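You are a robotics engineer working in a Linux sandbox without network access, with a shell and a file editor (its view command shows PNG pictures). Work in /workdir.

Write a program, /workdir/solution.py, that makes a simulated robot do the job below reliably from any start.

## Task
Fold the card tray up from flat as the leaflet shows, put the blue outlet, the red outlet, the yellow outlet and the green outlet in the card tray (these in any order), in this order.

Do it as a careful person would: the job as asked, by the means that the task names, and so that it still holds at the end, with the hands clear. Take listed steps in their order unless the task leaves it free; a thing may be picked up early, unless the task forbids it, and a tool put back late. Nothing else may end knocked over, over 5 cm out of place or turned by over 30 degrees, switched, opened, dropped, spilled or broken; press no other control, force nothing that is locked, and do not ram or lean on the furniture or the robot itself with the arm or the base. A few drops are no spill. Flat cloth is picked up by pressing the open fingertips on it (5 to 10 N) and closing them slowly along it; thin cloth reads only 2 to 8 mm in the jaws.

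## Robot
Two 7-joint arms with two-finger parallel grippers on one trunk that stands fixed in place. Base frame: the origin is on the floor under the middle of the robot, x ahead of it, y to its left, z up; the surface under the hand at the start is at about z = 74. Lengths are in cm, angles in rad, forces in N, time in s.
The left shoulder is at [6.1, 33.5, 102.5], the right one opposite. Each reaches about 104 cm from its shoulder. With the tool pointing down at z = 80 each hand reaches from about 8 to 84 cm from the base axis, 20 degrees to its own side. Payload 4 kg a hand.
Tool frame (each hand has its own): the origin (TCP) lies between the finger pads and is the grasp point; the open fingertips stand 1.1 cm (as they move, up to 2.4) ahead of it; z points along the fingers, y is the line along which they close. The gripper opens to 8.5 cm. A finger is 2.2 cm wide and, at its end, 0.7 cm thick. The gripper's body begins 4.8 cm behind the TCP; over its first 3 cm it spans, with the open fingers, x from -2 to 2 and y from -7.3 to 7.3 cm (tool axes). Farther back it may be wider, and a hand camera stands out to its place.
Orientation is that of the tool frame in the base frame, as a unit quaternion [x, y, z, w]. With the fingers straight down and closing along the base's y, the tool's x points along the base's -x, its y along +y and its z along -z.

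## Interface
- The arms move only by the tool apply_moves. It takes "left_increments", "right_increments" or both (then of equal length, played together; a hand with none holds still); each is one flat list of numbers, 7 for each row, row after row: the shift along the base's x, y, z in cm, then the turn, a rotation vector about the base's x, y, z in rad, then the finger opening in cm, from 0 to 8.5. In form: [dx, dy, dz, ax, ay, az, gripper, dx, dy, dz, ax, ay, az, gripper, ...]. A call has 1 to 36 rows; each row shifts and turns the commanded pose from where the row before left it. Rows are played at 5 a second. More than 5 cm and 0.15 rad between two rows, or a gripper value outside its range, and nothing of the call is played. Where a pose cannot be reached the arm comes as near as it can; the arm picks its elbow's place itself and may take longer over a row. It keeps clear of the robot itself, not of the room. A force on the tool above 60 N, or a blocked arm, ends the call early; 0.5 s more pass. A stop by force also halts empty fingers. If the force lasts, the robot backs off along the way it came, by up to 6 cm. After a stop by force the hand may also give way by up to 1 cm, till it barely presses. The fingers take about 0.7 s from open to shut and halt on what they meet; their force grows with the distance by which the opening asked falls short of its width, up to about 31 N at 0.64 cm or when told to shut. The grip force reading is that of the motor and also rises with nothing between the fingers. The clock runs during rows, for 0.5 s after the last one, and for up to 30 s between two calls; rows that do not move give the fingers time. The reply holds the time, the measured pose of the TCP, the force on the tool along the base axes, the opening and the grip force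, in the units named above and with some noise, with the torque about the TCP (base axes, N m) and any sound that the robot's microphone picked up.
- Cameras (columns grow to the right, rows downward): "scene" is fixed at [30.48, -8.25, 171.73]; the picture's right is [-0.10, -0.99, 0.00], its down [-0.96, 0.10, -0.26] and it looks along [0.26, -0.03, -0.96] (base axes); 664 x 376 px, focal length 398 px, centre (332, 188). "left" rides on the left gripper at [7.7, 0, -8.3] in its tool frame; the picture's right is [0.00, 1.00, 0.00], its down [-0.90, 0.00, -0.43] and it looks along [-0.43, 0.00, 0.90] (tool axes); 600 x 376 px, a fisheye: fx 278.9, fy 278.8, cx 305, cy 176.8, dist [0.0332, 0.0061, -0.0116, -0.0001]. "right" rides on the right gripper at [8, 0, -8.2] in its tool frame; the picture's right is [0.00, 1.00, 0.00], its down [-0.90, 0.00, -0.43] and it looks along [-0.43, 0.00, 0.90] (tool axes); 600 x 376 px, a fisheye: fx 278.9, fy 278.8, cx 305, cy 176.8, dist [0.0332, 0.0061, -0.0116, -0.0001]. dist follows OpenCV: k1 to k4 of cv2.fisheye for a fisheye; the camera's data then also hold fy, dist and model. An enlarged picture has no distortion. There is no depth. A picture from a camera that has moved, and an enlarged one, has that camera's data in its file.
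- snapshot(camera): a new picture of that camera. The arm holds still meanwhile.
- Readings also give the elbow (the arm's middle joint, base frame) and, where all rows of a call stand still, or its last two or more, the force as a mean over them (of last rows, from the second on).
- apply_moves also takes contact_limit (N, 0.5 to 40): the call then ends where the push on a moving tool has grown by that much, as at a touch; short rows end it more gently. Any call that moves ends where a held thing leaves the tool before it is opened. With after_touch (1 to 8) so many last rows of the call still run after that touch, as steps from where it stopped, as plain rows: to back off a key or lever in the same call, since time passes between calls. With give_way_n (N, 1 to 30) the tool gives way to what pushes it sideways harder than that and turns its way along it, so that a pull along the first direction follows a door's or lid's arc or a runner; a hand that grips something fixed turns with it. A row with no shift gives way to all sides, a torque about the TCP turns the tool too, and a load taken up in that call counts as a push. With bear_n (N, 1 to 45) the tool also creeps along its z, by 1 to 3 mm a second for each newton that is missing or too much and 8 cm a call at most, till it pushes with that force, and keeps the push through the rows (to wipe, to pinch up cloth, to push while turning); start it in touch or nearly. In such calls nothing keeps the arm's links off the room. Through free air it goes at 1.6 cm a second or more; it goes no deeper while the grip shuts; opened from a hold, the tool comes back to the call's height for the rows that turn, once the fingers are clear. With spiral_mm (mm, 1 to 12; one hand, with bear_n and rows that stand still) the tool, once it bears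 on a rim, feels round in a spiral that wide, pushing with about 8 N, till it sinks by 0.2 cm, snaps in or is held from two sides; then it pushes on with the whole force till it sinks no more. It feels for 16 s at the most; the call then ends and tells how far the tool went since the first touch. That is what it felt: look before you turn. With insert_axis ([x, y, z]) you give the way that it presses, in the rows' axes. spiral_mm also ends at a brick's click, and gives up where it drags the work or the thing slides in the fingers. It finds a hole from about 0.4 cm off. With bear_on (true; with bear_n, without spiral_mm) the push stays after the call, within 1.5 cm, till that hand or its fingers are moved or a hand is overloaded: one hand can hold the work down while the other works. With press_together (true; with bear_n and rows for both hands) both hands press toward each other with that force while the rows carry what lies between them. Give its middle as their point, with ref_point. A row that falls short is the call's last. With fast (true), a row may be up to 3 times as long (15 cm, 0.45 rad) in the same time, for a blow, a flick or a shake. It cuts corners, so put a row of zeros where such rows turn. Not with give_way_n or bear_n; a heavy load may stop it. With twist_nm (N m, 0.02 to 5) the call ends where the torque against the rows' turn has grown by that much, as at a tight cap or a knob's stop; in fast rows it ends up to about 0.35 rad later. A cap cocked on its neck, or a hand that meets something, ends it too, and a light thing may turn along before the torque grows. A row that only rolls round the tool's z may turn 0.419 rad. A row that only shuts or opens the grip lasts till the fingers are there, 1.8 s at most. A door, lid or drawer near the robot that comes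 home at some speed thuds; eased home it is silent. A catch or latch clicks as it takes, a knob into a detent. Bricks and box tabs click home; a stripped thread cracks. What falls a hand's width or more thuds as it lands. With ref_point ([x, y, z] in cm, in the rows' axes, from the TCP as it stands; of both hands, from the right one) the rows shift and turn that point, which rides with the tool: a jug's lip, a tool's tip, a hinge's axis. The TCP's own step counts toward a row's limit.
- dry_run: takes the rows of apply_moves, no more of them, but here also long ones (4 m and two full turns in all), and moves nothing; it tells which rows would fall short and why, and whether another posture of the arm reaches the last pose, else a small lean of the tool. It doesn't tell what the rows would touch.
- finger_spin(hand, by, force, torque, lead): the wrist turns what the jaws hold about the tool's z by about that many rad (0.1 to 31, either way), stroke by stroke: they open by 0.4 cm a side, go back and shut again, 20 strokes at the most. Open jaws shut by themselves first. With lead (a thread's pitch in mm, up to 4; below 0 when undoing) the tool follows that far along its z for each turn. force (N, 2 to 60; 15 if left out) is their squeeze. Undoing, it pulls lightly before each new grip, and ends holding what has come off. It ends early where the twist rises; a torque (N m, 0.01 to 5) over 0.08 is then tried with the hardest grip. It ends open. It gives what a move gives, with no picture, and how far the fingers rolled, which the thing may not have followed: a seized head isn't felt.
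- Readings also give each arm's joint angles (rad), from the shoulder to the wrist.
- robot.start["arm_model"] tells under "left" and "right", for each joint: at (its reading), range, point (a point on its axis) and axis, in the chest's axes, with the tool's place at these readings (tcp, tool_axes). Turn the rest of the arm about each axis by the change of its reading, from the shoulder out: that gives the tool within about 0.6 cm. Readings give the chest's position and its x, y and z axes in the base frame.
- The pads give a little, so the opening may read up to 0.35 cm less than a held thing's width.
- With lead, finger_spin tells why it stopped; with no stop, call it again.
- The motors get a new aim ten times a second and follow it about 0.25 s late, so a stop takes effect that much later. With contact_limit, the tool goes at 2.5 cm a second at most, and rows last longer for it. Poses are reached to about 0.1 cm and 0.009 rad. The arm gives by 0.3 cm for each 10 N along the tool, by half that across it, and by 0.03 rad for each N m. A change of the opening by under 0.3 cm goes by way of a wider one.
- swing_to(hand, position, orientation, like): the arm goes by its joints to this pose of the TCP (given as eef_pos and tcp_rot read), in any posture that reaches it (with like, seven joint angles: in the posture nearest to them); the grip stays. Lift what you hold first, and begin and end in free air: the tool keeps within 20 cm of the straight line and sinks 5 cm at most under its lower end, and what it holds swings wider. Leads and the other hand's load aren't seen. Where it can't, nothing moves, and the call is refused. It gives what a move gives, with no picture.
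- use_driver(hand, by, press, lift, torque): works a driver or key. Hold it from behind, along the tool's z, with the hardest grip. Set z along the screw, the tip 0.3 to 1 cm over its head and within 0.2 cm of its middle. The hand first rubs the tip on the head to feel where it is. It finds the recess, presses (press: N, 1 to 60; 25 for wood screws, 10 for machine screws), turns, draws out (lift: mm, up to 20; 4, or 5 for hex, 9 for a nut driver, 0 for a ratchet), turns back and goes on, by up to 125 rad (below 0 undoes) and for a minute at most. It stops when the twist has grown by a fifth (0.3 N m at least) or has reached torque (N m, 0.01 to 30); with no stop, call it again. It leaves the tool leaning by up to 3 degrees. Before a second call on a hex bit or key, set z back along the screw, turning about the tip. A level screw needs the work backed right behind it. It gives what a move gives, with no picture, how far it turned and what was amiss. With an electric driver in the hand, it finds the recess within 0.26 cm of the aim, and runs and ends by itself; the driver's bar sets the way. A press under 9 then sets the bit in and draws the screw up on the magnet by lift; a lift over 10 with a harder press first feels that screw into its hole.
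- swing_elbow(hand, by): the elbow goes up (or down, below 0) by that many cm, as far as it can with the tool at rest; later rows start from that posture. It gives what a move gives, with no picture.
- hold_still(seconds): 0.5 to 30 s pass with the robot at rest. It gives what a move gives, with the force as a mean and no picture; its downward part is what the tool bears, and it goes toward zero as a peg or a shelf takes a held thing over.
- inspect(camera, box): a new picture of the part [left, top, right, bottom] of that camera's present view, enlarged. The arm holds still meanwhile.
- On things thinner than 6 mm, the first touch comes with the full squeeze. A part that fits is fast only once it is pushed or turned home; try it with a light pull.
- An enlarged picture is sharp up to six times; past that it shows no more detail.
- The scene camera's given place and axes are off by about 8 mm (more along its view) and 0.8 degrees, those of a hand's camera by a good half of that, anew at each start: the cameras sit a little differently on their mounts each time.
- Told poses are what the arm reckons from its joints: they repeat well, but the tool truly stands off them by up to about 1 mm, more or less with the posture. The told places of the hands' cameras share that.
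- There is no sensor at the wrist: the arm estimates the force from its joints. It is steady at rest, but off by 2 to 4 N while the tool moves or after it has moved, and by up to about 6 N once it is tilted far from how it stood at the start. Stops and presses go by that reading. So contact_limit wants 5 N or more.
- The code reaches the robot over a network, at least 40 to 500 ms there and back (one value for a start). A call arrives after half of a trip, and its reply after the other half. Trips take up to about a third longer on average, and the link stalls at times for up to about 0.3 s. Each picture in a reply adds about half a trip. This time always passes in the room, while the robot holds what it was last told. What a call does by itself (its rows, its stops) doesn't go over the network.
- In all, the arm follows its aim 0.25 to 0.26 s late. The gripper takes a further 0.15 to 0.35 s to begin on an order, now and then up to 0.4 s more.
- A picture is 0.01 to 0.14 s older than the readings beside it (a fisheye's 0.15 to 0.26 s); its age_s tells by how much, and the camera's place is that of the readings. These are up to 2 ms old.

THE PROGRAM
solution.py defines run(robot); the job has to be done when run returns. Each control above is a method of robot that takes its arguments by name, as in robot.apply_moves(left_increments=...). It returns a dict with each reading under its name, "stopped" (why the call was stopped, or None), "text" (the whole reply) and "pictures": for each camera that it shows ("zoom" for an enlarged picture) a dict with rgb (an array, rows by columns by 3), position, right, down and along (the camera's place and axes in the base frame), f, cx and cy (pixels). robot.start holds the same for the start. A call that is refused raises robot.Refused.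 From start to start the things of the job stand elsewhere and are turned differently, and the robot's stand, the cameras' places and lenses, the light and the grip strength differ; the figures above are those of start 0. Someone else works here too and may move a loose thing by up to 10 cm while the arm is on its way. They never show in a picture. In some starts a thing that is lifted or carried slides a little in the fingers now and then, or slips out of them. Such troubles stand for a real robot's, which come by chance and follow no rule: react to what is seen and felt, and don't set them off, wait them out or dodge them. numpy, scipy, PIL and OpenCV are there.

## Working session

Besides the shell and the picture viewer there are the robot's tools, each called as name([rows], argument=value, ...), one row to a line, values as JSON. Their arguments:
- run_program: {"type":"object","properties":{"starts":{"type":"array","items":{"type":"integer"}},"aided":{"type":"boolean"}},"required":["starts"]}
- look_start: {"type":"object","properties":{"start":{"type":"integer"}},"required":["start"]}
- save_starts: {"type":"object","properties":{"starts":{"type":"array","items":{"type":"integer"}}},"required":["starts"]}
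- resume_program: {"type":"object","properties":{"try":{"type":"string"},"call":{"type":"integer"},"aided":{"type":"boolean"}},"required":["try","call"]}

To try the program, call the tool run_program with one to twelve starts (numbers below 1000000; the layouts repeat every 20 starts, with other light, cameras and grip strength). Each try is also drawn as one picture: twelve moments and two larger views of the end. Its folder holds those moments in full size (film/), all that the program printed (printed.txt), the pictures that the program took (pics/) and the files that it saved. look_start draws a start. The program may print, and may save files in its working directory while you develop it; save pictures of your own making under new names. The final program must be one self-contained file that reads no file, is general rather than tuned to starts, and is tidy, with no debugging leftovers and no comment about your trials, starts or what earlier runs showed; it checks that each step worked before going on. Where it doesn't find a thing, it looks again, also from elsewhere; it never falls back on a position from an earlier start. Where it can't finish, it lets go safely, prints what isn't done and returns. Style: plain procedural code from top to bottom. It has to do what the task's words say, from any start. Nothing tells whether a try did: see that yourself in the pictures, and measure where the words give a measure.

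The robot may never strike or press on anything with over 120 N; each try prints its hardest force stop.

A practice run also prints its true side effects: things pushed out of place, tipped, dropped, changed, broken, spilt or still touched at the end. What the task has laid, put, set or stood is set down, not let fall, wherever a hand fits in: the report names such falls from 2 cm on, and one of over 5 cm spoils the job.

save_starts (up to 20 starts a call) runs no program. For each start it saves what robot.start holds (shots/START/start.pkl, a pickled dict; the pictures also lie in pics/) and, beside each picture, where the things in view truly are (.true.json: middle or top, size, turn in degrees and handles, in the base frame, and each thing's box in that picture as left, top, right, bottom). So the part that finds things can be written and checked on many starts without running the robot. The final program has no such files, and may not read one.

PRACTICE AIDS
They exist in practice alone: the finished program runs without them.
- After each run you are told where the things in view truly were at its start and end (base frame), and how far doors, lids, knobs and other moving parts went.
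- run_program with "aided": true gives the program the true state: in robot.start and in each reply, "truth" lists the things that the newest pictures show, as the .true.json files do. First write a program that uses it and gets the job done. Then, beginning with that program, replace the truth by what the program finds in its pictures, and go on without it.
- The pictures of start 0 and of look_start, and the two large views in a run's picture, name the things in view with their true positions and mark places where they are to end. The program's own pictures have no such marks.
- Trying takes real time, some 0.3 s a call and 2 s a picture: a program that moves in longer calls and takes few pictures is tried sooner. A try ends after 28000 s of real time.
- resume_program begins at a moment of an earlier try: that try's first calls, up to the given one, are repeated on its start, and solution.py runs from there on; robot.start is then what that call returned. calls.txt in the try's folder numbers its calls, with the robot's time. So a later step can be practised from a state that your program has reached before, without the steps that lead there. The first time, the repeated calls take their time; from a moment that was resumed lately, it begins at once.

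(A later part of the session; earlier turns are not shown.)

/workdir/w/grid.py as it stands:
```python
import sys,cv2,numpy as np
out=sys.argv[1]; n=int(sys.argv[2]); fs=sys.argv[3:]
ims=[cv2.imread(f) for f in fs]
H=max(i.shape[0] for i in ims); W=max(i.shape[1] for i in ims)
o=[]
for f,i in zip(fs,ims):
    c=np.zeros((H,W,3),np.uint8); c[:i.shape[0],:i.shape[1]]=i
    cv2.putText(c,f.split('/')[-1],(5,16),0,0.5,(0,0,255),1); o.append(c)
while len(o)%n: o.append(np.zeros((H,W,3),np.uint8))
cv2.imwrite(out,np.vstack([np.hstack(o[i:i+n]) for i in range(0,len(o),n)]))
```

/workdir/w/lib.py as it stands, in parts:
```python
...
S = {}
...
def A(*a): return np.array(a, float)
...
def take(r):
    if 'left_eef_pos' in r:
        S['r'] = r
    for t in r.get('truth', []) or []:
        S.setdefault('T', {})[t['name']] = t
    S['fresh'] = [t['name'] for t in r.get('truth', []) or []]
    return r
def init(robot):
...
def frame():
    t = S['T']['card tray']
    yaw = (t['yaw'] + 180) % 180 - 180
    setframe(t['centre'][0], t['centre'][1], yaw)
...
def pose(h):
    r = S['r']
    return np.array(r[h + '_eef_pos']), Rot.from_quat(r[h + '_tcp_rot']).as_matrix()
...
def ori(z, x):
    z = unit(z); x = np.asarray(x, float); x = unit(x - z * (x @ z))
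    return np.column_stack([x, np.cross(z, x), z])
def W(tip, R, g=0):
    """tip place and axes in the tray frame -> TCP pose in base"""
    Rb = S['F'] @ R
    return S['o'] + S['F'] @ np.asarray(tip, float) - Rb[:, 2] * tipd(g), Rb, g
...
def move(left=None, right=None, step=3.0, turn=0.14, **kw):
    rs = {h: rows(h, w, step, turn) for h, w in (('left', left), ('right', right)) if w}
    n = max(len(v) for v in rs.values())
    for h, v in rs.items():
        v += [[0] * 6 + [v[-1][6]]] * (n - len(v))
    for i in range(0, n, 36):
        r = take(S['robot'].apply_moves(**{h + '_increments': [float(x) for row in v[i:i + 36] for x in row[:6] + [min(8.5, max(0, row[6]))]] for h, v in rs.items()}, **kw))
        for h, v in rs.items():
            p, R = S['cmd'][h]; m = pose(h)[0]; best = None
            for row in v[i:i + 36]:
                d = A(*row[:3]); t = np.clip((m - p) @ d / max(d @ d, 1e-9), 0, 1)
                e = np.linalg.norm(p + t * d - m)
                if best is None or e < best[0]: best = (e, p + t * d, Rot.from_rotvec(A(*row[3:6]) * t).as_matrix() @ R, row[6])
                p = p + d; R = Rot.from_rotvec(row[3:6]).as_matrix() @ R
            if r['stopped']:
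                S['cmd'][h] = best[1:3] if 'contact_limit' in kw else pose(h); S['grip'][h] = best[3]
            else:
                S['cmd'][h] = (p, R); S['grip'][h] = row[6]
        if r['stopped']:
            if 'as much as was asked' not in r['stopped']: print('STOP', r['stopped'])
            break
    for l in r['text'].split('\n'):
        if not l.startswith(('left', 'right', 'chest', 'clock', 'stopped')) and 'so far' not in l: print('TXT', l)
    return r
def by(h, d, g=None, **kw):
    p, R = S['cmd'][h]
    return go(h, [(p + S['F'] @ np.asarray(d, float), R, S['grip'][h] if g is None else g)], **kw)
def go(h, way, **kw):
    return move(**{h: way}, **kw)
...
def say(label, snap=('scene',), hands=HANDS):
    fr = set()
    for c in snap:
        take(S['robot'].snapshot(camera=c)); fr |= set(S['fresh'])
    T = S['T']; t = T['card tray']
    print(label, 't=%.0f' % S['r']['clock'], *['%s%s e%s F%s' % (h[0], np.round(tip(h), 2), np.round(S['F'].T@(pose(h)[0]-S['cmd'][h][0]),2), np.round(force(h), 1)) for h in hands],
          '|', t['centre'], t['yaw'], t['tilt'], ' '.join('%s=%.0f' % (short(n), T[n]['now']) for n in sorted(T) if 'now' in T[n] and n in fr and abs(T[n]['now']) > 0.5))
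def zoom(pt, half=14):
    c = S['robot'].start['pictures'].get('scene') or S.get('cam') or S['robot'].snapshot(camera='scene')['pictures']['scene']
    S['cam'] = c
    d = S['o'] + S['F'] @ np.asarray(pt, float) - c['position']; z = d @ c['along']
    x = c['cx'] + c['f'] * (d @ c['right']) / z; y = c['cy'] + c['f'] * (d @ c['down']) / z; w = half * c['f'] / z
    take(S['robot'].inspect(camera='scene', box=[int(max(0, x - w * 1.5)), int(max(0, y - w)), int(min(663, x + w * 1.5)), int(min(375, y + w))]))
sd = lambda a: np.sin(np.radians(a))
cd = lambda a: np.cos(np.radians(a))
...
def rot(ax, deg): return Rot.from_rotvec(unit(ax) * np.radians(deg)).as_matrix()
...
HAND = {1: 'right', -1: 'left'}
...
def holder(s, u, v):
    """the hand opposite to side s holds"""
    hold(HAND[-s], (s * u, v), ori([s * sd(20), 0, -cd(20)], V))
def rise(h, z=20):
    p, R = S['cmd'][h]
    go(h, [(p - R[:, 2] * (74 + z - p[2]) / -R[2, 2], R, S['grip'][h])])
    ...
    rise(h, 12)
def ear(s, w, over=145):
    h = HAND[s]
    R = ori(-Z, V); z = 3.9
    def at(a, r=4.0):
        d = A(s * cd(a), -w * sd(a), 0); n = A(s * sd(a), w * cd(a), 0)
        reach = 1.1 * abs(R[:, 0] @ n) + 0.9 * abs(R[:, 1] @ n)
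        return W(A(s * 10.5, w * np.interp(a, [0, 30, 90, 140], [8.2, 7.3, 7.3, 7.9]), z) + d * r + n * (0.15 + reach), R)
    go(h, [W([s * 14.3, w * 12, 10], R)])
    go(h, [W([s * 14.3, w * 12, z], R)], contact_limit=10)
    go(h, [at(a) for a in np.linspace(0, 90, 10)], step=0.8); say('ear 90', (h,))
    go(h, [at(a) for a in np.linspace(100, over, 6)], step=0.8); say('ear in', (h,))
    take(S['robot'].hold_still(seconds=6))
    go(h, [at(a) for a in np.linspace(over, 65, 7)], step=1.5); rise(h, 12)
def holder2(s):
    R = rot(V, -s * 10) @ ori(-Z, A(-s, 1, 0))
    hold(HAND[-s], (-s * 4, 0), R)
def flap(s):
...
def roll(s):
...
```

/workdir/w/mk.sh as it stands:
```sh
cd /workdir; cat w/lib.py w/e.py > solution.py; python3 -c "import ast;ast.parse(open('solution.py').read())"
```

resume_program(try="016_start13", call=33, aided=true)

```text
start 13: the program ran to its end; ended at 221 s after 82 calls; force stops 0; side effects: shelf tray is still touched; picture: runs/017_start13/film.png
truly, at the start (base frame, cm): card tray middle [37.9, -0.8, 74.1], turned -96.0 degrees; blue outlet middle [65.1, 19.7, 76.9], turned -180.0 degrees; card tray inside top [38.3, -0.8, 74.3], turned -96.0 degrees; red outlet middle [59.6, 5.5, 76.9], turned 179.0 degrees; yellow outlet middle [64.3, -6.5, 76.9], turned 89.0 degrees; green outlet middle [63.0, -20.0, 76.9], turned -9.0 degrees; card tray left back ear middle [49.1, 11.7, 74.1], turned to 0.0 degrees (shut 90.0, open 0.0); card tray left wall top middle [39.6, 17.1, 74.1], turned to 0.0 degrees (shut 90.0, open 0.0); card tray left inner wall middle [40.0, 20.8, 74.1], turned to 0.0 degrees (shut 90.0, open 0.0); card tray left outer wall middle [39.3, 13.4, 74.1], turned to 0.0 degrees (shut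 90.0, open 0.0); card tray right back ear middle [46.4, -15.2, 74.1], turned to 0.0 degrees (shut 90.0, open 0.0); card tray right outer wall middle [36.5, -15.0, 74.1], turned to 0.0 degrees (shut 90.0, open 0.0); card tray right wall top middle [36.1, -18.7, 74.1], turned to 0.0 degrees (shut 90.0, open 0.0); card tray back wall middle [47.9, -1.8, 74.1], turned to 0.0 degrees (shut 90.0, open 0.0); card tray right inner wall middle [35.7, -22.4, 74.1], turned to 0.0 degrees (shut 90.0, open 0.0); card tray left front ear middle [29.3, 13.6, 74.1], turned to 0.0 degrees (shut 90.0, open 0.0)
truly, at the end (base frame, cm): card tray middle [37.3, -0.8, 74.1], turned -105.0 degrees; blue outlet middle [65.1, 19.7, 76.9], turned -180.0 degrees; card tray inside top [37.7, -0.9, 74.3], turned -105.0 degrees; red outlet middle [59.6, 5.5, 76.9], turned 179.0 degrees; yellow outlet middle [64.3, -6.5, 76.9], turned 89.0 degrees; green outlet middle [63.0, -20.0, 76.9], turned -9.0 degrees; card tray back wall middle [45.1, -2.9, 77.2], turned to 64.3 degrees (shut 90.0, open 0.0); card tray front wall middle [29.6, 1.3, 77.3], turned to 67.1 degrees (shut 90.0, open 0.0); card tray left outer wall middle [41.0, 13.0, 74.2], turned to 0.6 degrees (shut 90.0, open 0.0); card tray right front ear middle [29.5, -9.8, 78.3], turned to 85.3 degrees (shut 90.0, open 0.0); card tray left front ear middle [33.1, 14.3, 77.2], turned to 0.0 degrees (shut 90.0, open 0.0); card tray left back ear middle [48.6, 10.1, 77.1], turned to -1.3 degrees (shut 90.0, open 0.0); card tray right back ear middle [41.1, -15.7, 77.4], turned to 11.5 degrees (shut 90.0, open 0.0); card tray left wall top middle [41.9, 16.6, 74.2], turned to 0.8 degrees (shut 90.0, open 0.0); card tray right outer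 wall middle [33.6, -14.6, 74.2], turned to 0.1 degrees (shut 90.0, open 0.0); card tray right wall top middle [32.6, -18.1, 74.3], turned to 16.2 degrees (shut 90.0, open 0.0)
truly, parts that move: card tray left back ear turns from 90 (shut) to 0 (open) degrees: 0 at the start, -1.7 to 0 on the way, -1.3 at the end; card tray left wall top turns from 90 (shut) to 0 (open) degrees: 0 at the start, 0 to 0.9 on the way, 0.8 at the end; card tray left inner wall turns from 90 (shut) to 0 (open) degrees: 0 at the start, 0 to 0 on the way, -0 at the end; card tray left outer wall turns from 90 (shut) to 0 (open) degrees: 0 at the start, 0 to 2 on the way, 0.6 at the end; card tray right back ear turns from 90 (shut) to 0 (open) degrees: 0 at the start, -0.4 to 26.3 on the way, 11.5 at the end; card tray right outer wall turns from 90 (shut) to 0 (open) degrees: 0 at the start, -8.1 to 3.4 on the way, 0.1 at the end; card tray right wall top turns from 90 (shut) to 0 (open) degrees: 0 at the start, 0 to 16.2 on the way, 16.2 at the end; card tray back wall turns from 90 (shut) to 0 (open) degrees: 0 at the start, 0 to 134.3 on the way, 64.3 at the end
90 t=143 l[-3.43 -0.2   0.5 ] e[-0.24 -0.14  0.22] F[-12.1  -9.4  41.8] r[13.38  4.22  4.24] e[1.74 0.89 0.34] F[29.1 16.9  8.6] | [37.8, -0.5, 74.5] -98.0 2 BW=109 FW=67 LBE=-1 LOW=2 RBE=26 RFE=89 ROW=-8 RWT=7
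ear in t=145 l[-3.68 -0.36  0.52] e[-0.48 -0.29  0.24] F[-16.2 -10.9  40.1] r[10.34  5.46  4.3 ] e[2.11 1.11 0.4 ] F[33.7 16.4 10.6] | [37.6, -0.2, 74.5] -99.0 2 BW=109 FW=67 LBE=-2 LOW=2 LWT=1 RBE=26 RFE=89 ROW=-8 RWT=6
ear t=156 | [36.8, -0.7, 74.1] -105.0 0 BW=79 FW=67 LBE=-1 LOW=1 LWT=1 RBE=12 RFE=89 RWT=1
flap t=171 r[25.44  2.53  3.51] e[0.23 0.03 0.01] F[5.7 0.7 0.4] | [37.1, -0.7, 74.1] -105.0 0 BW=79 FW=67 LBE=-1 LOW=1 LWT=1 RBE=12 RIW=14 ROW=3 RWT=14
flap t=177 r[19.98  2.44  9.55] e[-0.09  0.06  0.08] F[ 0.7  1.2 -1.5] | [37.1, -0.7, 74.1] -105.0 0 BW=64 FW=67 LBE=-1 LOW=1 RBE=12 RFE=89 RIW=-1 RWT=16
flap t=182 r[ 9.53  2.44 11.71] e[-0.08  0.1   0.08] F[ 0.6  2.9 -0.2] | [37.1, -0.7, 74.1] -105.0 0 BW=64 FW=67 LBE=-1 LOW=1 LWT=1 RBE=12 RFE=89 RWT=16
flap t=187 | [37.1, -0.7, 74.1] -105.0 0 BW=64 FW=67 LBE=-1 LOW=1 LWT=1 RBE=12 RFE=89
over t=199 r[10.12  0.07  8.81] e[-0.09  0.07  0.04] F[ 0.2  1.  -0.1] | [37.2, -0.7, 74.1] -105.0 0 BW=64 FW=67 LBE=-1 LOW=1 LWT=1 RBE=12 RFE=89 RWT=16
roll (6.3, 8.3, 6, 12) t=201 r[9.1  0.1  7.75] e[-0.14  0.1   0.09] F[1.8 1.  0.7] | [37.2, -0.7, 74.1] -105.0 0 BW=64 FW=67 LBE=-1 LOW=1 LWT=1 RBE=12 RFE=89 RWT=16
roll (6.0, 7.25, 6, 12) t=204 r[8.78 0.1  6.71] e[-0.16  0.11  0.1 ] F[0.4 1.5 1.3] | [37.2, -0.8, 74.1] -105.0 0 BW=64 FW=67 LBE=-1 LOW=1 RBE=12 RFE=89 RIW=-1 RWT=16
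roll (6.2, 5.75, 5.1, 12) t=206 r[8.58 0.07 5.3 ] e[-0.11  0.07  0.09] F[0.9 1.9 1.3] | [37.2, -0.8, 74.1] -105.0 0 BW=64 FW=67 LBE=-1 LOW=1 RBE=12 RFE=89 RIW=-1 RWT=16
roll (7.1, 4.2, 4, 10) t=209 r[8.91 0.1  3.94] e[-0.15  0.1   0.08] F[ 0.8  1.8 -0.4] | [37.2, -0.8, 74.1] -105.0 0 BW=64 FW=67 LBE=-1 LOW=1 RBE=12 RFE=89 RIW=-1 RWT=16
roll (8.5, 3.0, 2.45, 5) t=211 r[9.52 0.1  2.92] e[-0.19  0.09  0.03] F[0.1 0.2 1.1] | [37.2, -0.8, 74.1] -105.0 0 BW=64 FW=68 LBE=-1 LOW=1 RBE=12 RFE=89 RIW=-1 RWT=16
roll (9.5, 2.5, 1.5, 0) t=213 r[10.06  0.14  2.66] e[-0.2   0.16  0.16] F[-1.4  0.6  0.4] | [37.2, -0.8, 74.1] -105.0 0 BW=64 FW=67 LBE=-1 LOW=1 RBE=12 RFE=88 RIW=-1 RWT=16
roll (10.2, 2.5, 0.5, 0) t=215 r[10.32  0.11  2.65] e[-0.14  0.12  0.15] F[-1.1  1.8  0.3] | [37.3, -0.8, 74.1] -105.0 0 BW=64 FW=67 LBE=-1 LOW=1 RBE=12 RFE=88 RIW=-1 RWT=16
roll t=219 | [37.3, -0.8, 74.1] -105.0 0 BW=64 FW=67 LBE=-1 LOW=1 LWT=1 RBE=12 RFE=85 RWT=16
```

```bash
cd /workdir; head -8 runs/017_start13/printed.txt | cut -c1-260; ls runs/017_start13/pics/*.png | head -30 | tr '\n' ' '; python3 w/grid.py w/g.png 3 $(ls runs/017_start13/pics/*_right.png | head -7 | tail -6)
```

```text
hold t=107 | [38.1, -0.9, 74.1] -95.0 0 BW=79 FW=78
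ear 90 t=118 l[-3.23  0.42  0.25] e[-0.05  0.45 -0.04] F[-9.2 -3.5 39. ] r[12.   -3.37  3.85] e[ 0.44 -0.06 -0.05] F[9.  0.4 1.4] | [38.7, -0.9, 74.1] -93.0 0 BW=79 FW=92 RFE=92
ear in t=120 l[-3.21  0.43  0.25] e[-0.04  0.46 -0.04] F[-9.  -3.3 39.4] r[ 8.08 -4.26  3.9 ] e[-0.04  0.07  0.  ] F[0.3 2.  0.1] | [38.7, -0.9, 74.1] -93.0 0 BW=79 FW=68 RFE=151
ear t=131 | [38.7, -0.9, 74.1] -93.0 0 BW=79 FW=67 RFE=89
ear 90 t=143 l[-3.43 -0.2   0.5 ] e[-0.24 -0.14  0.22] F[-12.1  -9.4  41.8] r[13.38  4.22  4.24] e[1.74 0.89 0.34] F[29.1 16.9  8.6] | [37.8, -0.5, 74.5] -98.0 2 BW=109 FW=67 LBE=-1 LOW=2 RBE=26 RFE=89 ROW=-8 RWT=7
ear in t=145 l[-3.68 -0.36  0.52] e[-0.48 -0.29  0.24] F[-16.2 -10.9  40.1] r[10.34  5.46  4.3 ] e[2.11 1.11 0.4 ] F[33.7 16.4 10.6] | [37.6, -0.2, 74.5] -99.0 2 BW=109 FW=67 LBE=-2 LOW=2 LWT=1 RBE=26 RFE=89 ROW=-8 RWT=6
ear t=156 | [36.8, -0.7, 74.1] -105.0 0 BW=79 FW=67 LBE=-1 LOW=1 LWT=1 RBE=12 RFE=89 RWT=1
flap t=171 r[25.44  2.53  3.51] e[0.23 0.03 0.01] F[5.7 0.7 0.4] | [37.1, -0.7, 74.1] -105.0 0 BW=79 FW=67 LBE=-1 LOW=1 LWT=1 RBE=12 RIW=14 ROW=3 RWT=14
runs/017_start13/pics/046_right.png runs/017_start13/pics/047_scene.png runs/017_start13/pics/054_left.png runs/017_start13/pics/055_right.png runs/017_start13/pics/060_right.png runs/017_start13/pics/063_right.png runs/017_start13/pics/068_left.png runs/017_start13/pics/069_right.png runs/017_start13/pics/075_right.png runs/017_start13/pics/077_right.png runs/017_start13/pics/082_left.png runs/017_start13/pics/083_right.png runs/017_start13/pics/084_scene.png runs/017_start13/pics/085_zoom.png runs/017_start13/pics/093_right.png runs/017_start13/pics/094_left.png runs/017_start13/pics/097_right.png runs/017_start13/pics/098_left.png runs/017_start13/pics/100_right.png runs/017_start13/pics/101_left.png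 runs/017_start13/pics/106_left.png runs/017_start13/pics/107_right.png runs/017_start13/pics/108_zoom.png runs/017_start13/pics/112_right.png runs/017_start13/pics/113_left.png runs/017_start13/pics/115_right.png runs/017_start13/pics/116_left.png runs/017_start13/pics/118_right.png runs/017_start13/pics/119_left.png runs/017_start13/pics/121_right.png 
```

View /workdir/w/g.png

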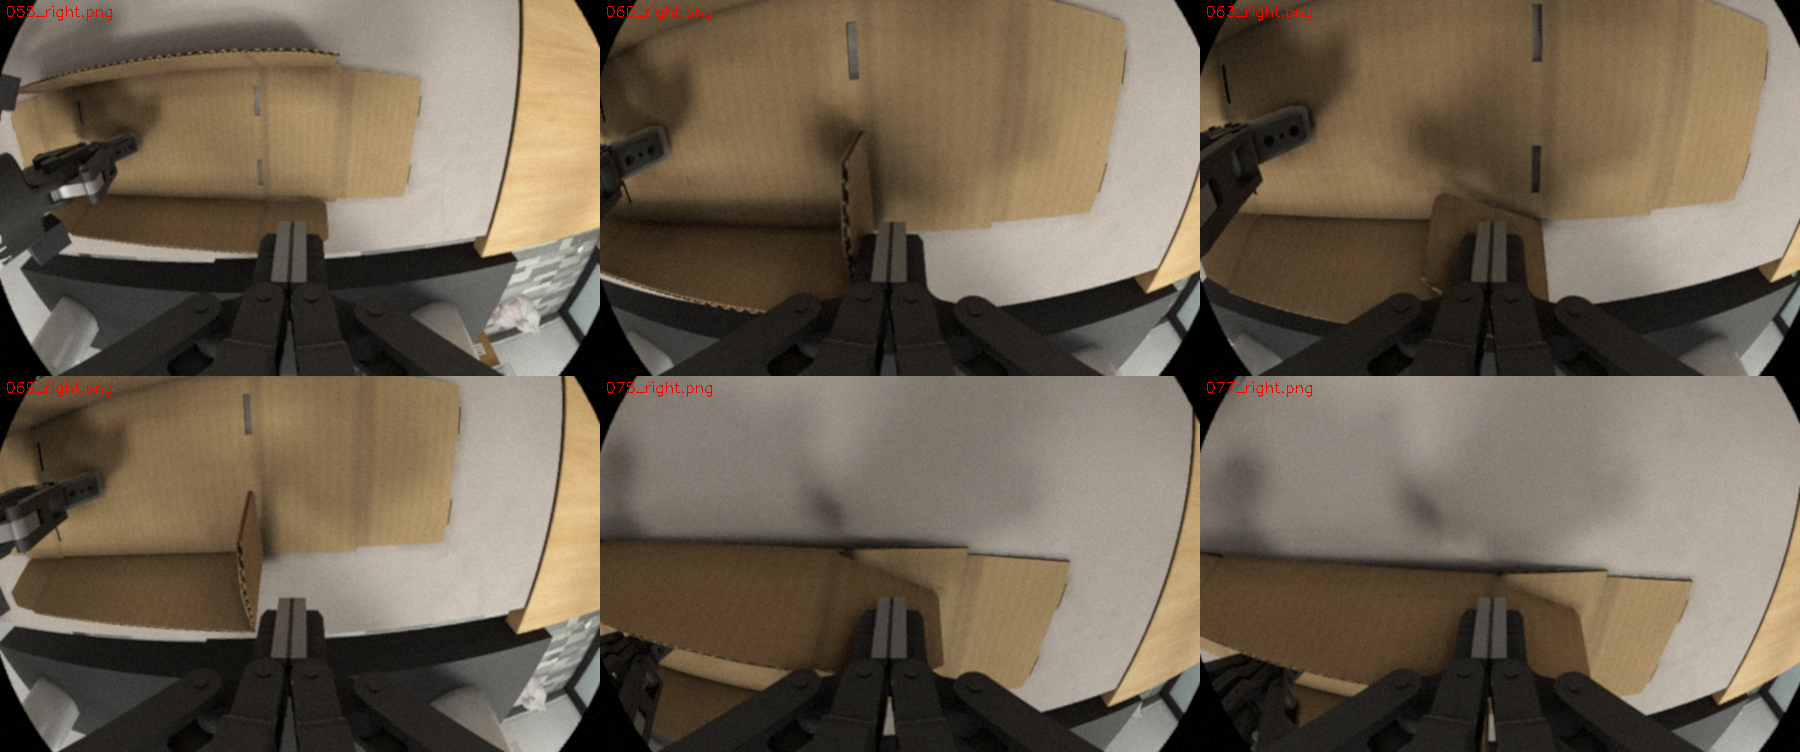

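```bash
cd /workdir; python3 - <<'E'
s=open('w/lib.py').read()
a=s.index('def ear('); b=s.index('def holder2')
s=s[:a]+'''CORN = np.array([[x, y * k, z] for x in (-1.1, 1.1) for k in (-1, 1) for y, z in ((0.7, 0), (1.2, -0.6))])
def ear(s, w, over=140):
    h = HAND[s]; z = 1.4
    def at(a, r=4.6):
        R = rot(U, -w * np.interp(a, [20, 75], [18, 0])) @ rot(V, s * 30) @ ori(-Z, V)
        d = A(s * cd(a), -w * sd(a), 0); n = A(s * sd(a), w * cd(a), 0)
        return W(A(s * 10.5, w * 7.1, z) + d * r + n * (0.15 + max(CORN @ R.T @ n)), R)
    R = at(0)[1]; R = S['F'].T @ R
    go(h, [W([s * 15.1, w * 11, 10], R)])
    go(h, [W([s * 15.1, w * 11, 6], R), W([s * 15.1, w * 9.7, z], R)], contact_limit=10)
    go(h, [at(a) for a in np.linspace(0, 50, 6)], step=0.8); say('ear 50', (h,), (h,))
    go(h, [at(a) for a in np.linspace(60, 90, 4)], step=0.8); say('ear 90', (h,), (h,))
    go(h, [at(a) for a in np.linspace(100, over, 6)], step=0.8); say('ear in', (h,), (h,))
    take(S['robot'].hold_still(seconds=6))
    go(h, [at(a) for a in np.linspace(over, 70, 7)], step=1.5); by(h, [s * 1.5, 0, 0]); by(h, [s * 2, 0, 9])
'''+s[b:]
open('w/lib.py','w').write(s)
E
cat > w/e.py <<'E'
def run(robot):
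    init(robot)
    B=('left','right')
    take(robot.snapshot(camera='scene')); frame()
    go('right',[W([14,0,15],ori(-Z,V))])
    rise('left',10); holder(1,-3,0); say('hold',B,())
    frame(); ear(1,-1); say('ear',B,()); ear(1,1); say('ear',B,()); zoom([3,0,3])
    frame(); flap(1); say('flap',B,()); zoom([3,0,3])
    frame(); roll(1); say('roll',B,()); zoom([3,0,3])
E
sed -i 's/for l in r\[.text.\].split/for l in r["text"].split/' w/lib.py; sh w/mk.sh
```

```text
(no output)
```

resume_program(try="016_start13", call=33, aided=true)

```text
start 13: the program ran to its end; ended at 234 s after 89 calls; force stops 0; side effects: shelf tray is still touched; picture: runs/018_start13/film.png
truly, at the start (base frame, cm): card tray middle [37.9, -0.8, 74.1], turned -96.0 degrees; blue outlet middle [65.1, 19.7, 76.9], turned -180.0 degrees; card tray inside top [38.3, -0.8, 74.3], turned -96.0 degrees; red outlet middle [59.6, 5.5, 76.9], turned 179.0 degrees; yellow outlet middle [64.3, -6.5, 76.9], turned 89.0 degrees; green outlet middle [63.0, -20.0, 76.9], turned -9.0 degrees; card tray left back ear middle [49.1, 11.7, 74.1], turned to 0.0 degrees (shut 90.0, open 0.0); card tray left wall top middle [39.6, 17.1, 74.1], turned to 0.0 degrees (shut 90.0, open 0.0); card tray left inner wall middle [40.0, 20.8, 74.1], turned to 0.0 degrees (shut 90.0, open 0.0); card tray left outer wall middle [39.3, 13.4, 74.1], turned to 0.0 degrees (shut 90.0, open 0.0); card tray right back ear middle [46.4, -15.2, 74.1], turned to 0.0 degrees (shut 90.0, open 0.0); card tray right outer wall middle [36.5, -15.0, 74.1], turned to 0.0 degrees (shut 90.0, open 0.0); card tray right wall top middle [36.1, -18.7, 74.1], turned to 0.0 degrees (shut 90.0, open 0.0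); card tray back wall middle [47.9, -1.8, 74.1], turned to 0.0 degrees (shut 90.0, open 0.0); card tray right inner wall middle [35.7, -22.4, 74.1], turned to 0.0 degrees (shut 90.0, open 0.0); card tray left front ear middle [29.3, 13.6, 74.1], turned to 0.0 degrees (shut 90.0, open 0.0)
truly, at the end (base frame, cm): card tray middle [38.3, -1.1, 74.1], turned -96.0 degrees; blue outlet middle [65.1, 19.7, 76.9], turned -180.0 degrees; card tray inside top [38.7, -1.1, 74.3], turned -96.0 degrees; red outlet middle [59.6, 5.5, 76.9], turned 179.0 degrees; yellow outlet middle [64.3, -6.5, 76.9], turned 89.0 degrees; green outlet middle [63.0, -20.0, 76.9], turned -9.0 degrees; card tray front wall middle [31.0, -0.4, 77.5], turned to 77.4 degrees (shut 90.0, open 0.0); card tray back wall middle [45.6, -1.8, 77.5], turned to 79.0 degrees (shut 90.0, open 0.0); card tray left outer wall middle [39.7, 13.1, 74.2], turned to 0.1 degrees (shut 90.0, open 0.0); card tray left front ear middle [32.3, 13.0, 77.3], turned to 0.0 degrees (shut 90.0, open 0.0); card tray left back ear middle [46.9, 11.6, 77.4], turned to -0.3 degrees (shut 90.0, open 0.0); card tray left wall top middle [40.1, 16.8, 74.2], turned to -0.0 degrees (shut 90.0, open 0.0); card tray left inner wall middle [40.4, 20.5, 74.2], turned to -0.0 degrees (shut 90.0, open 0.0); card tray right outer wall middle [37.0, -15.3, 74.2], turned to 0.0 degrees (shut 90.0, open 0.0); card tray right front ear middle [29.7, -13.8, 77.3], turned to -0.0 degrees (shut 90.0, open 0.0); card tray right back ear middle [44.3, -15.2, 77.4], turned to -0.3 degrees (shut 90.0, open 0.0)
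truly, parts that move: card tray left back ear turns from 90 (shut) to 0 (open) degrees: 0 at the start, -0.4 to 0 on the way, -0.3 at the end; card tray left wall top turns from 90 (shut) to 0 (open) degrees: 0 at the start, 0 to 0 on the way, -0 at the end; card tray left inner wall turns from 90 (shut) to 0 (open) degrees: 0 at the start, 0 to 0 on the way, -0 at the end; card tray left outer wall turns from 90 (shut) to 0 (open) degrees: 0 at the start, 0 to 0.1 on the way, 0.1 at the end; card tray right back ear turns from 90 (shut) to 0 (open) degrees: 0 at the start, -0.4 to 0 on the way, -0.3 at the end; card tray right outer wall turns from 90 (shut) to 0 (open) degrees: 0 at the start, 0 to 0 on the way, 0 at the end; card tray right wall top turns from 90 (shut) to 0 (open) degrees: 0 at the start, 0 to 0 on the way, -0 at the end; card tray back wall turns from 90 (shut) to 0 (open) degrees: 0 at the start, 0 to 79.2 on the way, 79 at the end
hold t=107 | [38.1, -0.9, 74.1] -95.0 0 BW=79 FW=78
ear 50 t=114 r[14.4  -2.01 11.76] e[-0.9   3.03 10.57] F[ 0.5  2.1 -0.4] | [38.1, -0.9, 74.1] -95.0 0 BW=79 FW=78
ear 90 t=116 r[11.54  0.25 11.8 ] e[-0.87  3.03 10.57] F[0.1 2.1 0.7] | [38.1, -0.9, 74.1] -95.0 0 BW=79 FW=78
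ear in t=119 r[ 7.7  -0.02 11.81] e[-0.89  2.98 10.58] F[2.  2.6 0. ] | [38.1, -0.9, 74.1] -95.0 0 BW=79 FW=78
ear t=131 | [38.2, -1.0, 74.1] -95.0 0 BW=79 FW=78
ear 50 t=141 r[14.54  7.45 11.9 ] e[-0.76  2.98 10.63] F[2.  1.7 1.8] | [38.2, -1.0, 74.1] -95.0 0 BW=79 FW=78
ear 90 t=144 r[11.65  5.16 11.89] e[-0.77  2.94 10.66] F[ 1.1  1.9 -1.6] | [38.2, -1.0, 74.1] -95.0 0 BW=79 FW=78
ear in t=146 r[ 7.79  5.42 11.83] e[-0.8   2.97 10.6 ] F[ 2.6  1.  -0.7] | [38.2, -1.0, 74.1] -95.0 0 BW=79 FW=78
ear t=159 | [38.2, -1.0, 74.1] -95.0 0 BW=79 FW=78
flap t=182 r[24.49  5.92 24.58] e[-0.92  2.97 10.63] F[-0.   2.4 -2.2] | [38.3, -1.0, 74.1] -95.0 0 BW=79 FW=77
flap t=187 r[19.4   5.77 30.64] e[-0.89  2.96 10.68] F[ 1.6  2.  -0.1] | [38.3, -1.1, 74.1] -95.0 0 BW=79 FW=77
flap t=192 r[ 8.95  5.73 32.76] e[-0.9   2.97 10.63] F[0.8 1.5 0.3] | [38.3, -1.1, 74.1] -95.0 0 BW=79 FW=77
flap t=198 | [38.3, -1.1, 74.1] -95.0 0 BW=79 FW=77
over t=210 r[ 9.83  2.74 19.39] e[-0.73  2.96 10.64] F[-0.5  1.9  0.2] | [38.3, -1.1, 74.1] -96.0 0 BW=79 FW=77
roll (6.3, 8.3, 6, 12) t=212 r[ 8.82  2.81 18.33] e[-0.77  3.02 10.67] F[2.9 0.6 1.1] | [38.3, -1.1, 74.1] -96.0 0 BW=79 FW=77
roll (6.0, 7.25, 6, 12) t=215 r[ 8.57  2.75 17.29] e[-0.72  2.97 10.68] F[-0.2  2.1  1. ] | [38.3, -1.1, 74.1] -96.0 0 BW=79 FW=77
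roll (6.2, 5.75, 5.1, 12) t=218 r[ 8.34  2.73 15.92] e[-0.75  2.96 10.74] F[-0.8  2.2 -1. ] | [38.3, -1.1, 74.1] -96.0 0 BW=79 FW=77
roll (7.1, 4.2, 4, 10) t=221 r[ 8.77  2.67 14.51] e[-0.71  2.93 10.67] F[1.3 2.6 0.6] | [38.3, -1.1, 74.1] -96.0 0 BW=79 FW=77
roll (8.5, 3.0, 2.45, 5) t=224 r[ 9.49  2.65 13.55] e[-0.69  2.93 10.64] F[-0.6  0.9  0.5] | [38.3, -1.1, 74.1] -96.0 0 BW=79 FW=77
roll (9.5, 2.5, 1.5, 0) t=227 r[ 9.96  2.64 13.27] e[-0.73  2.92 10.71] F[ 0.4  1.5 -0.3] | [38.3, -1.1, 74.1] -96.0 0 BW=79 FW=77
roll (10.2, 2.5, 0.5, 0) t=229 r[10.16  2.66 13.26] e[-0.75  2.95 10.7 ] F[-0.5  2.1  0.3] | [38.3, -1.1, 74.1] -96.0 0 BW=79 FW=77
roll t=233 | [38.3, -1.1, 74.1] -96.0 0 BW=79 FW=77
```

```bash
cd /workdir; sed -n 1,14p runs/018_start13/calls.txt | tr '\n' ';'; python3 - <<'E'
s=open('w/lib.py').read()
s=s.replace('''        if r['stopped']:
            if 'as much''','''        for h in rs:
            if np.linalg.norm(S['cmd'][h][0] - pose(h)[0]) > 2.5:
                print('LOST', h, np.round(S['cmd'][h][0], 1), r['text']); raise SystemExit
        if r['stopped']:
            if 'as much''')
open('w/lib.py','w').write(s)
E
sed -i 's/raise SystemExit/raise RuntimeError("lost")/' w/lib.py; sh w/mk.sh
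```

```text
1 9.0 s swing_to;2 17.7 s swing_to;3 21.5 s apply_moves;4 23.7 s apply_moves;5 25.1 s apply_moves;6 29.8 s apply_moves;7 32.0 s apply_moves;8 33.8 s apply_moves;9 35.9 s apply_moves;10 37.8 s apply_moves;11 45.8 s apply_moves;12 46.7 s apply_moves;13 55.4 s hold_still;14 57.6 s apply_moves;
```

resume_program(try="016_start13", call=33, aided=true)

```text
start 13: the program crashed; ended at 110 s after 9 calls; force stops 0; side effects: shelf tray is still touched; picture: runs/019_start13/film.png
truly, at the start (base frame, cm): card tray middle [37.9, -0.8, 74.1], turned -96.0 degrees; blue outlet middle [65.1, 19.7, 76.9], turned -180.0 degrees; card tray inside top [38.3, -0.8, 74.3], turned -96.0 degrees; red outlet middle [59.6, 5.5, 76.9], turned 179.0 degrees; yellow outlet middle [64.3, -6.5, 76.9], turned 89.0 degrees; green outlet middle [63.0, -20.0, 76.9], turned -9.0 degrees; card tray left back ear middle [49.1, 11.7, 74.1], turned to 0.0 degrees (shut 90.0, open 0.0); card tray left wall top middle [39.6, 17.1, 74.1], turned to 0.0 degrees (shut 90.0, open 0.0); card tray left inner wall middle [40.0, 20.8, 74.1], turned to 0.0 degrees (shut 90.0, open 0.0); card tray left outer wall middle [39.3, 13.4, 74.1], turned to 0.0 degrees (shut 90.0, open 0.0); card tray right back ear middle [46.4, -15.2, 74.1], turned to 0.0 degrees (shut 90.0, open 0.0); card tray right outer wall middle [36.5, -15.0, 74.1], turned to 0.0 degrees (shut 90.0, open 0.0); card tray right wall top middle [36.1, -18.7, 74.1], turned to 0.0 degrees (shut 90.0, open 0.0); card tray back wall middle [47.9, -1.8, 74.1], turned to 0.0 degrees (shut 90.0, open 0.0); card tray right inner wall middle [35.7, -22.4, 74.1], turned to 0.0 degrees (shut 90.0, open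 0.0); card tray left front ear middle [29.3, 13.6, 74.1], turned to 0.0 degrees (shut 90.0, open 0.0)
truly, at the end (base frame, cm): card tray middle [38.1, -0.9, 74.1], turned -95.0 degrees; blue outlet middle [65.1, 19.7, 76.9], turned -180.0 degrees; card tray inside top [38.5, -0.9, 74.3], turned -95.0 degrees; red outlet middle [59.6, 5.5, 76.9], turned 179.0 degrees; yellow outlet middle [64.3, -6.5, 76.9], turned 89.0 degrees; green outlet middle [63.0, -20.0, 76.9], turned -9.0 degrees; card tray front wall middle [30.8, -0.2, 77.5], turned to 77.5 degrees (shut 90.0, open 0.0); card tray back wall middle [45.4, -1.5, 77.5], turned to 79.1 degrees (shut 90.0, open 0.0); card tray left outer wall middle [39.4, 13.3, 74.1], turned to 0.0 degrees (shut 90.0, open 0.0); card tray right front ear middle [29.6, -13.7, 77.3], turned to -0.0 degrees (shut 90.0, open 0.0); card tray left front ear middle [32.0, 13.2, 77.3], turned to 0.0 degrees (shut 90.0, open 0.0); card tray left back ear middle [46.6, 11.9, 77.4], turned to -0.4 degrees (shut 90.0, open 0.0); card tray left wall top middle [39.8, 17.0, 74.2], turned to -0.0 degrees (shut 90.0, open 0.0); card tray right outer wall middle [36.8, -15.1, 74.1], turned to 0.0 degrees (shut 90.0, open 0.0); card tray right wall top middle [36.5, -18.8, 74.2], turned to -0.0 degrees (shut 90.0, open 0.0); card tray right inner wall middle [36.1, -22.5, 74.2], turned to -0.0 degrees (shut 90.0, open 0.0)
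truly, parts that move: card tray left back ear turns from 90 (shut) to 0 (open) degrees: 0 at the start, -0.4 to 0 on the way, -0.4 at the end; card tray left wall top turns from 90 (shut) to 0 (open) degrees: 0 at the start, 0 to 0 on the way, -0 at the end; card tray left inner wall turns from 90 (shut) to 0 (open) degrees: 0 at the start, 0 to 0 on the way, -0 at the end; card tray left outer wall turns from 90 (shut) to 0 (open) degrees: 0 at the start, 0 to 0 on the way, 0 at the end; card tray right back ear turns from 90 (shut) to 0 (open) degrees: 0 at the start, -0.4 to 0 on the way, -0.4 at the end; card tray right outer wall turns from 90 (shut) to 0 (open) degrees: 0 at the start, 0 to 0 on the way, 0 at the end; card tray right wall top turns from 90 (shut) to 0 (open) degrees: 0 at the start, 0 to 0 on the way, -0 at the end; card tray back wall turns from 90 (shut) to 0 (open) degrees: 0 at the start, 0 to 79.2 on the way, 79.1 at the end
hold t=107 | [38.1, -0.9, 74.1] -95.0 0 BW=79 FW=78
LOST right [ 25.1 -16.1  86. ] clock: 109.5
left_eef_pos: [38.35, 3.01, 76.52]
left_tcp_rot: [0.984, -0.04, -0.009, 0.173]
left_ft_force: [-8.3, 6.9, 39.8]
left_still pressing with: 40
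left_wrist_torque: [0.18, -0.07, -0.04]
left_opening: 0.0
left_gripper_force: 19.6
left_joint angles: [0.126, 0.796, -0.579, 2.049, 0.368, 0.248, -0.794]
left_elbow: [35.71, 29.9, 132.11]
right_eef_pos: [29.47, -15.58, 88.08]
right_tcp_rot: [0.982, -0.015, 0.102, -0.158]
right_ft_force: [0.1, -0.7, -0.3]
right_wrist_torque: [0.26, 0.27, 0.08]
right_opening: 0.0
right_gripper_force: 21.1
right_joint angles: [-0.541, 0.234, -1.101, 2.525, 0.236, 0.173, -0.768]
right_elbow: [13.39, -38.49, 143.51]
right hand out of reach, approached as far as the arm can: row 4 (row 4: joint 4 at its end (1 is at the shoulder); short by 2.2 cm and 0.105 rad)
right joints allow a turn about the tool's z of: [3.142, -5.236]
chest position: [-0.05, -0.0, 102.48]
chest axes: [[1.0, 0.0, 0.0007], [0.0, 1.0, -0.0002], [-0.0007, 0.0002, 1.0]]
Traceback (most recent call last):
  File "solution.py", line 218, in run
    frame(); ear(1,-1); say('ear',B,()); ear(1,1); say('ear',B,()); zoom([3,0,3])
             ~~~^^^^^^
  File "solution.py", line 178, in ear
    go(h, [W([s * 15.1, w * 11, 10], R)])
    ~~^^^^^^^^^^^^^^^^^^^^^^^^^^^^^^^^^^^
  File "solution.py", line 88, in go
    return move(**{h: way}, **kw)
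  File "solution.py", line 77, in move
    print('LOST', h, np.round(S['cmd'][h][0], 1), r['text']); raise RuntimeError("lost")
                                                              ^^^^^^^^^^^^^^^^^^^^^^^^^^
RuntimeError: lost
```

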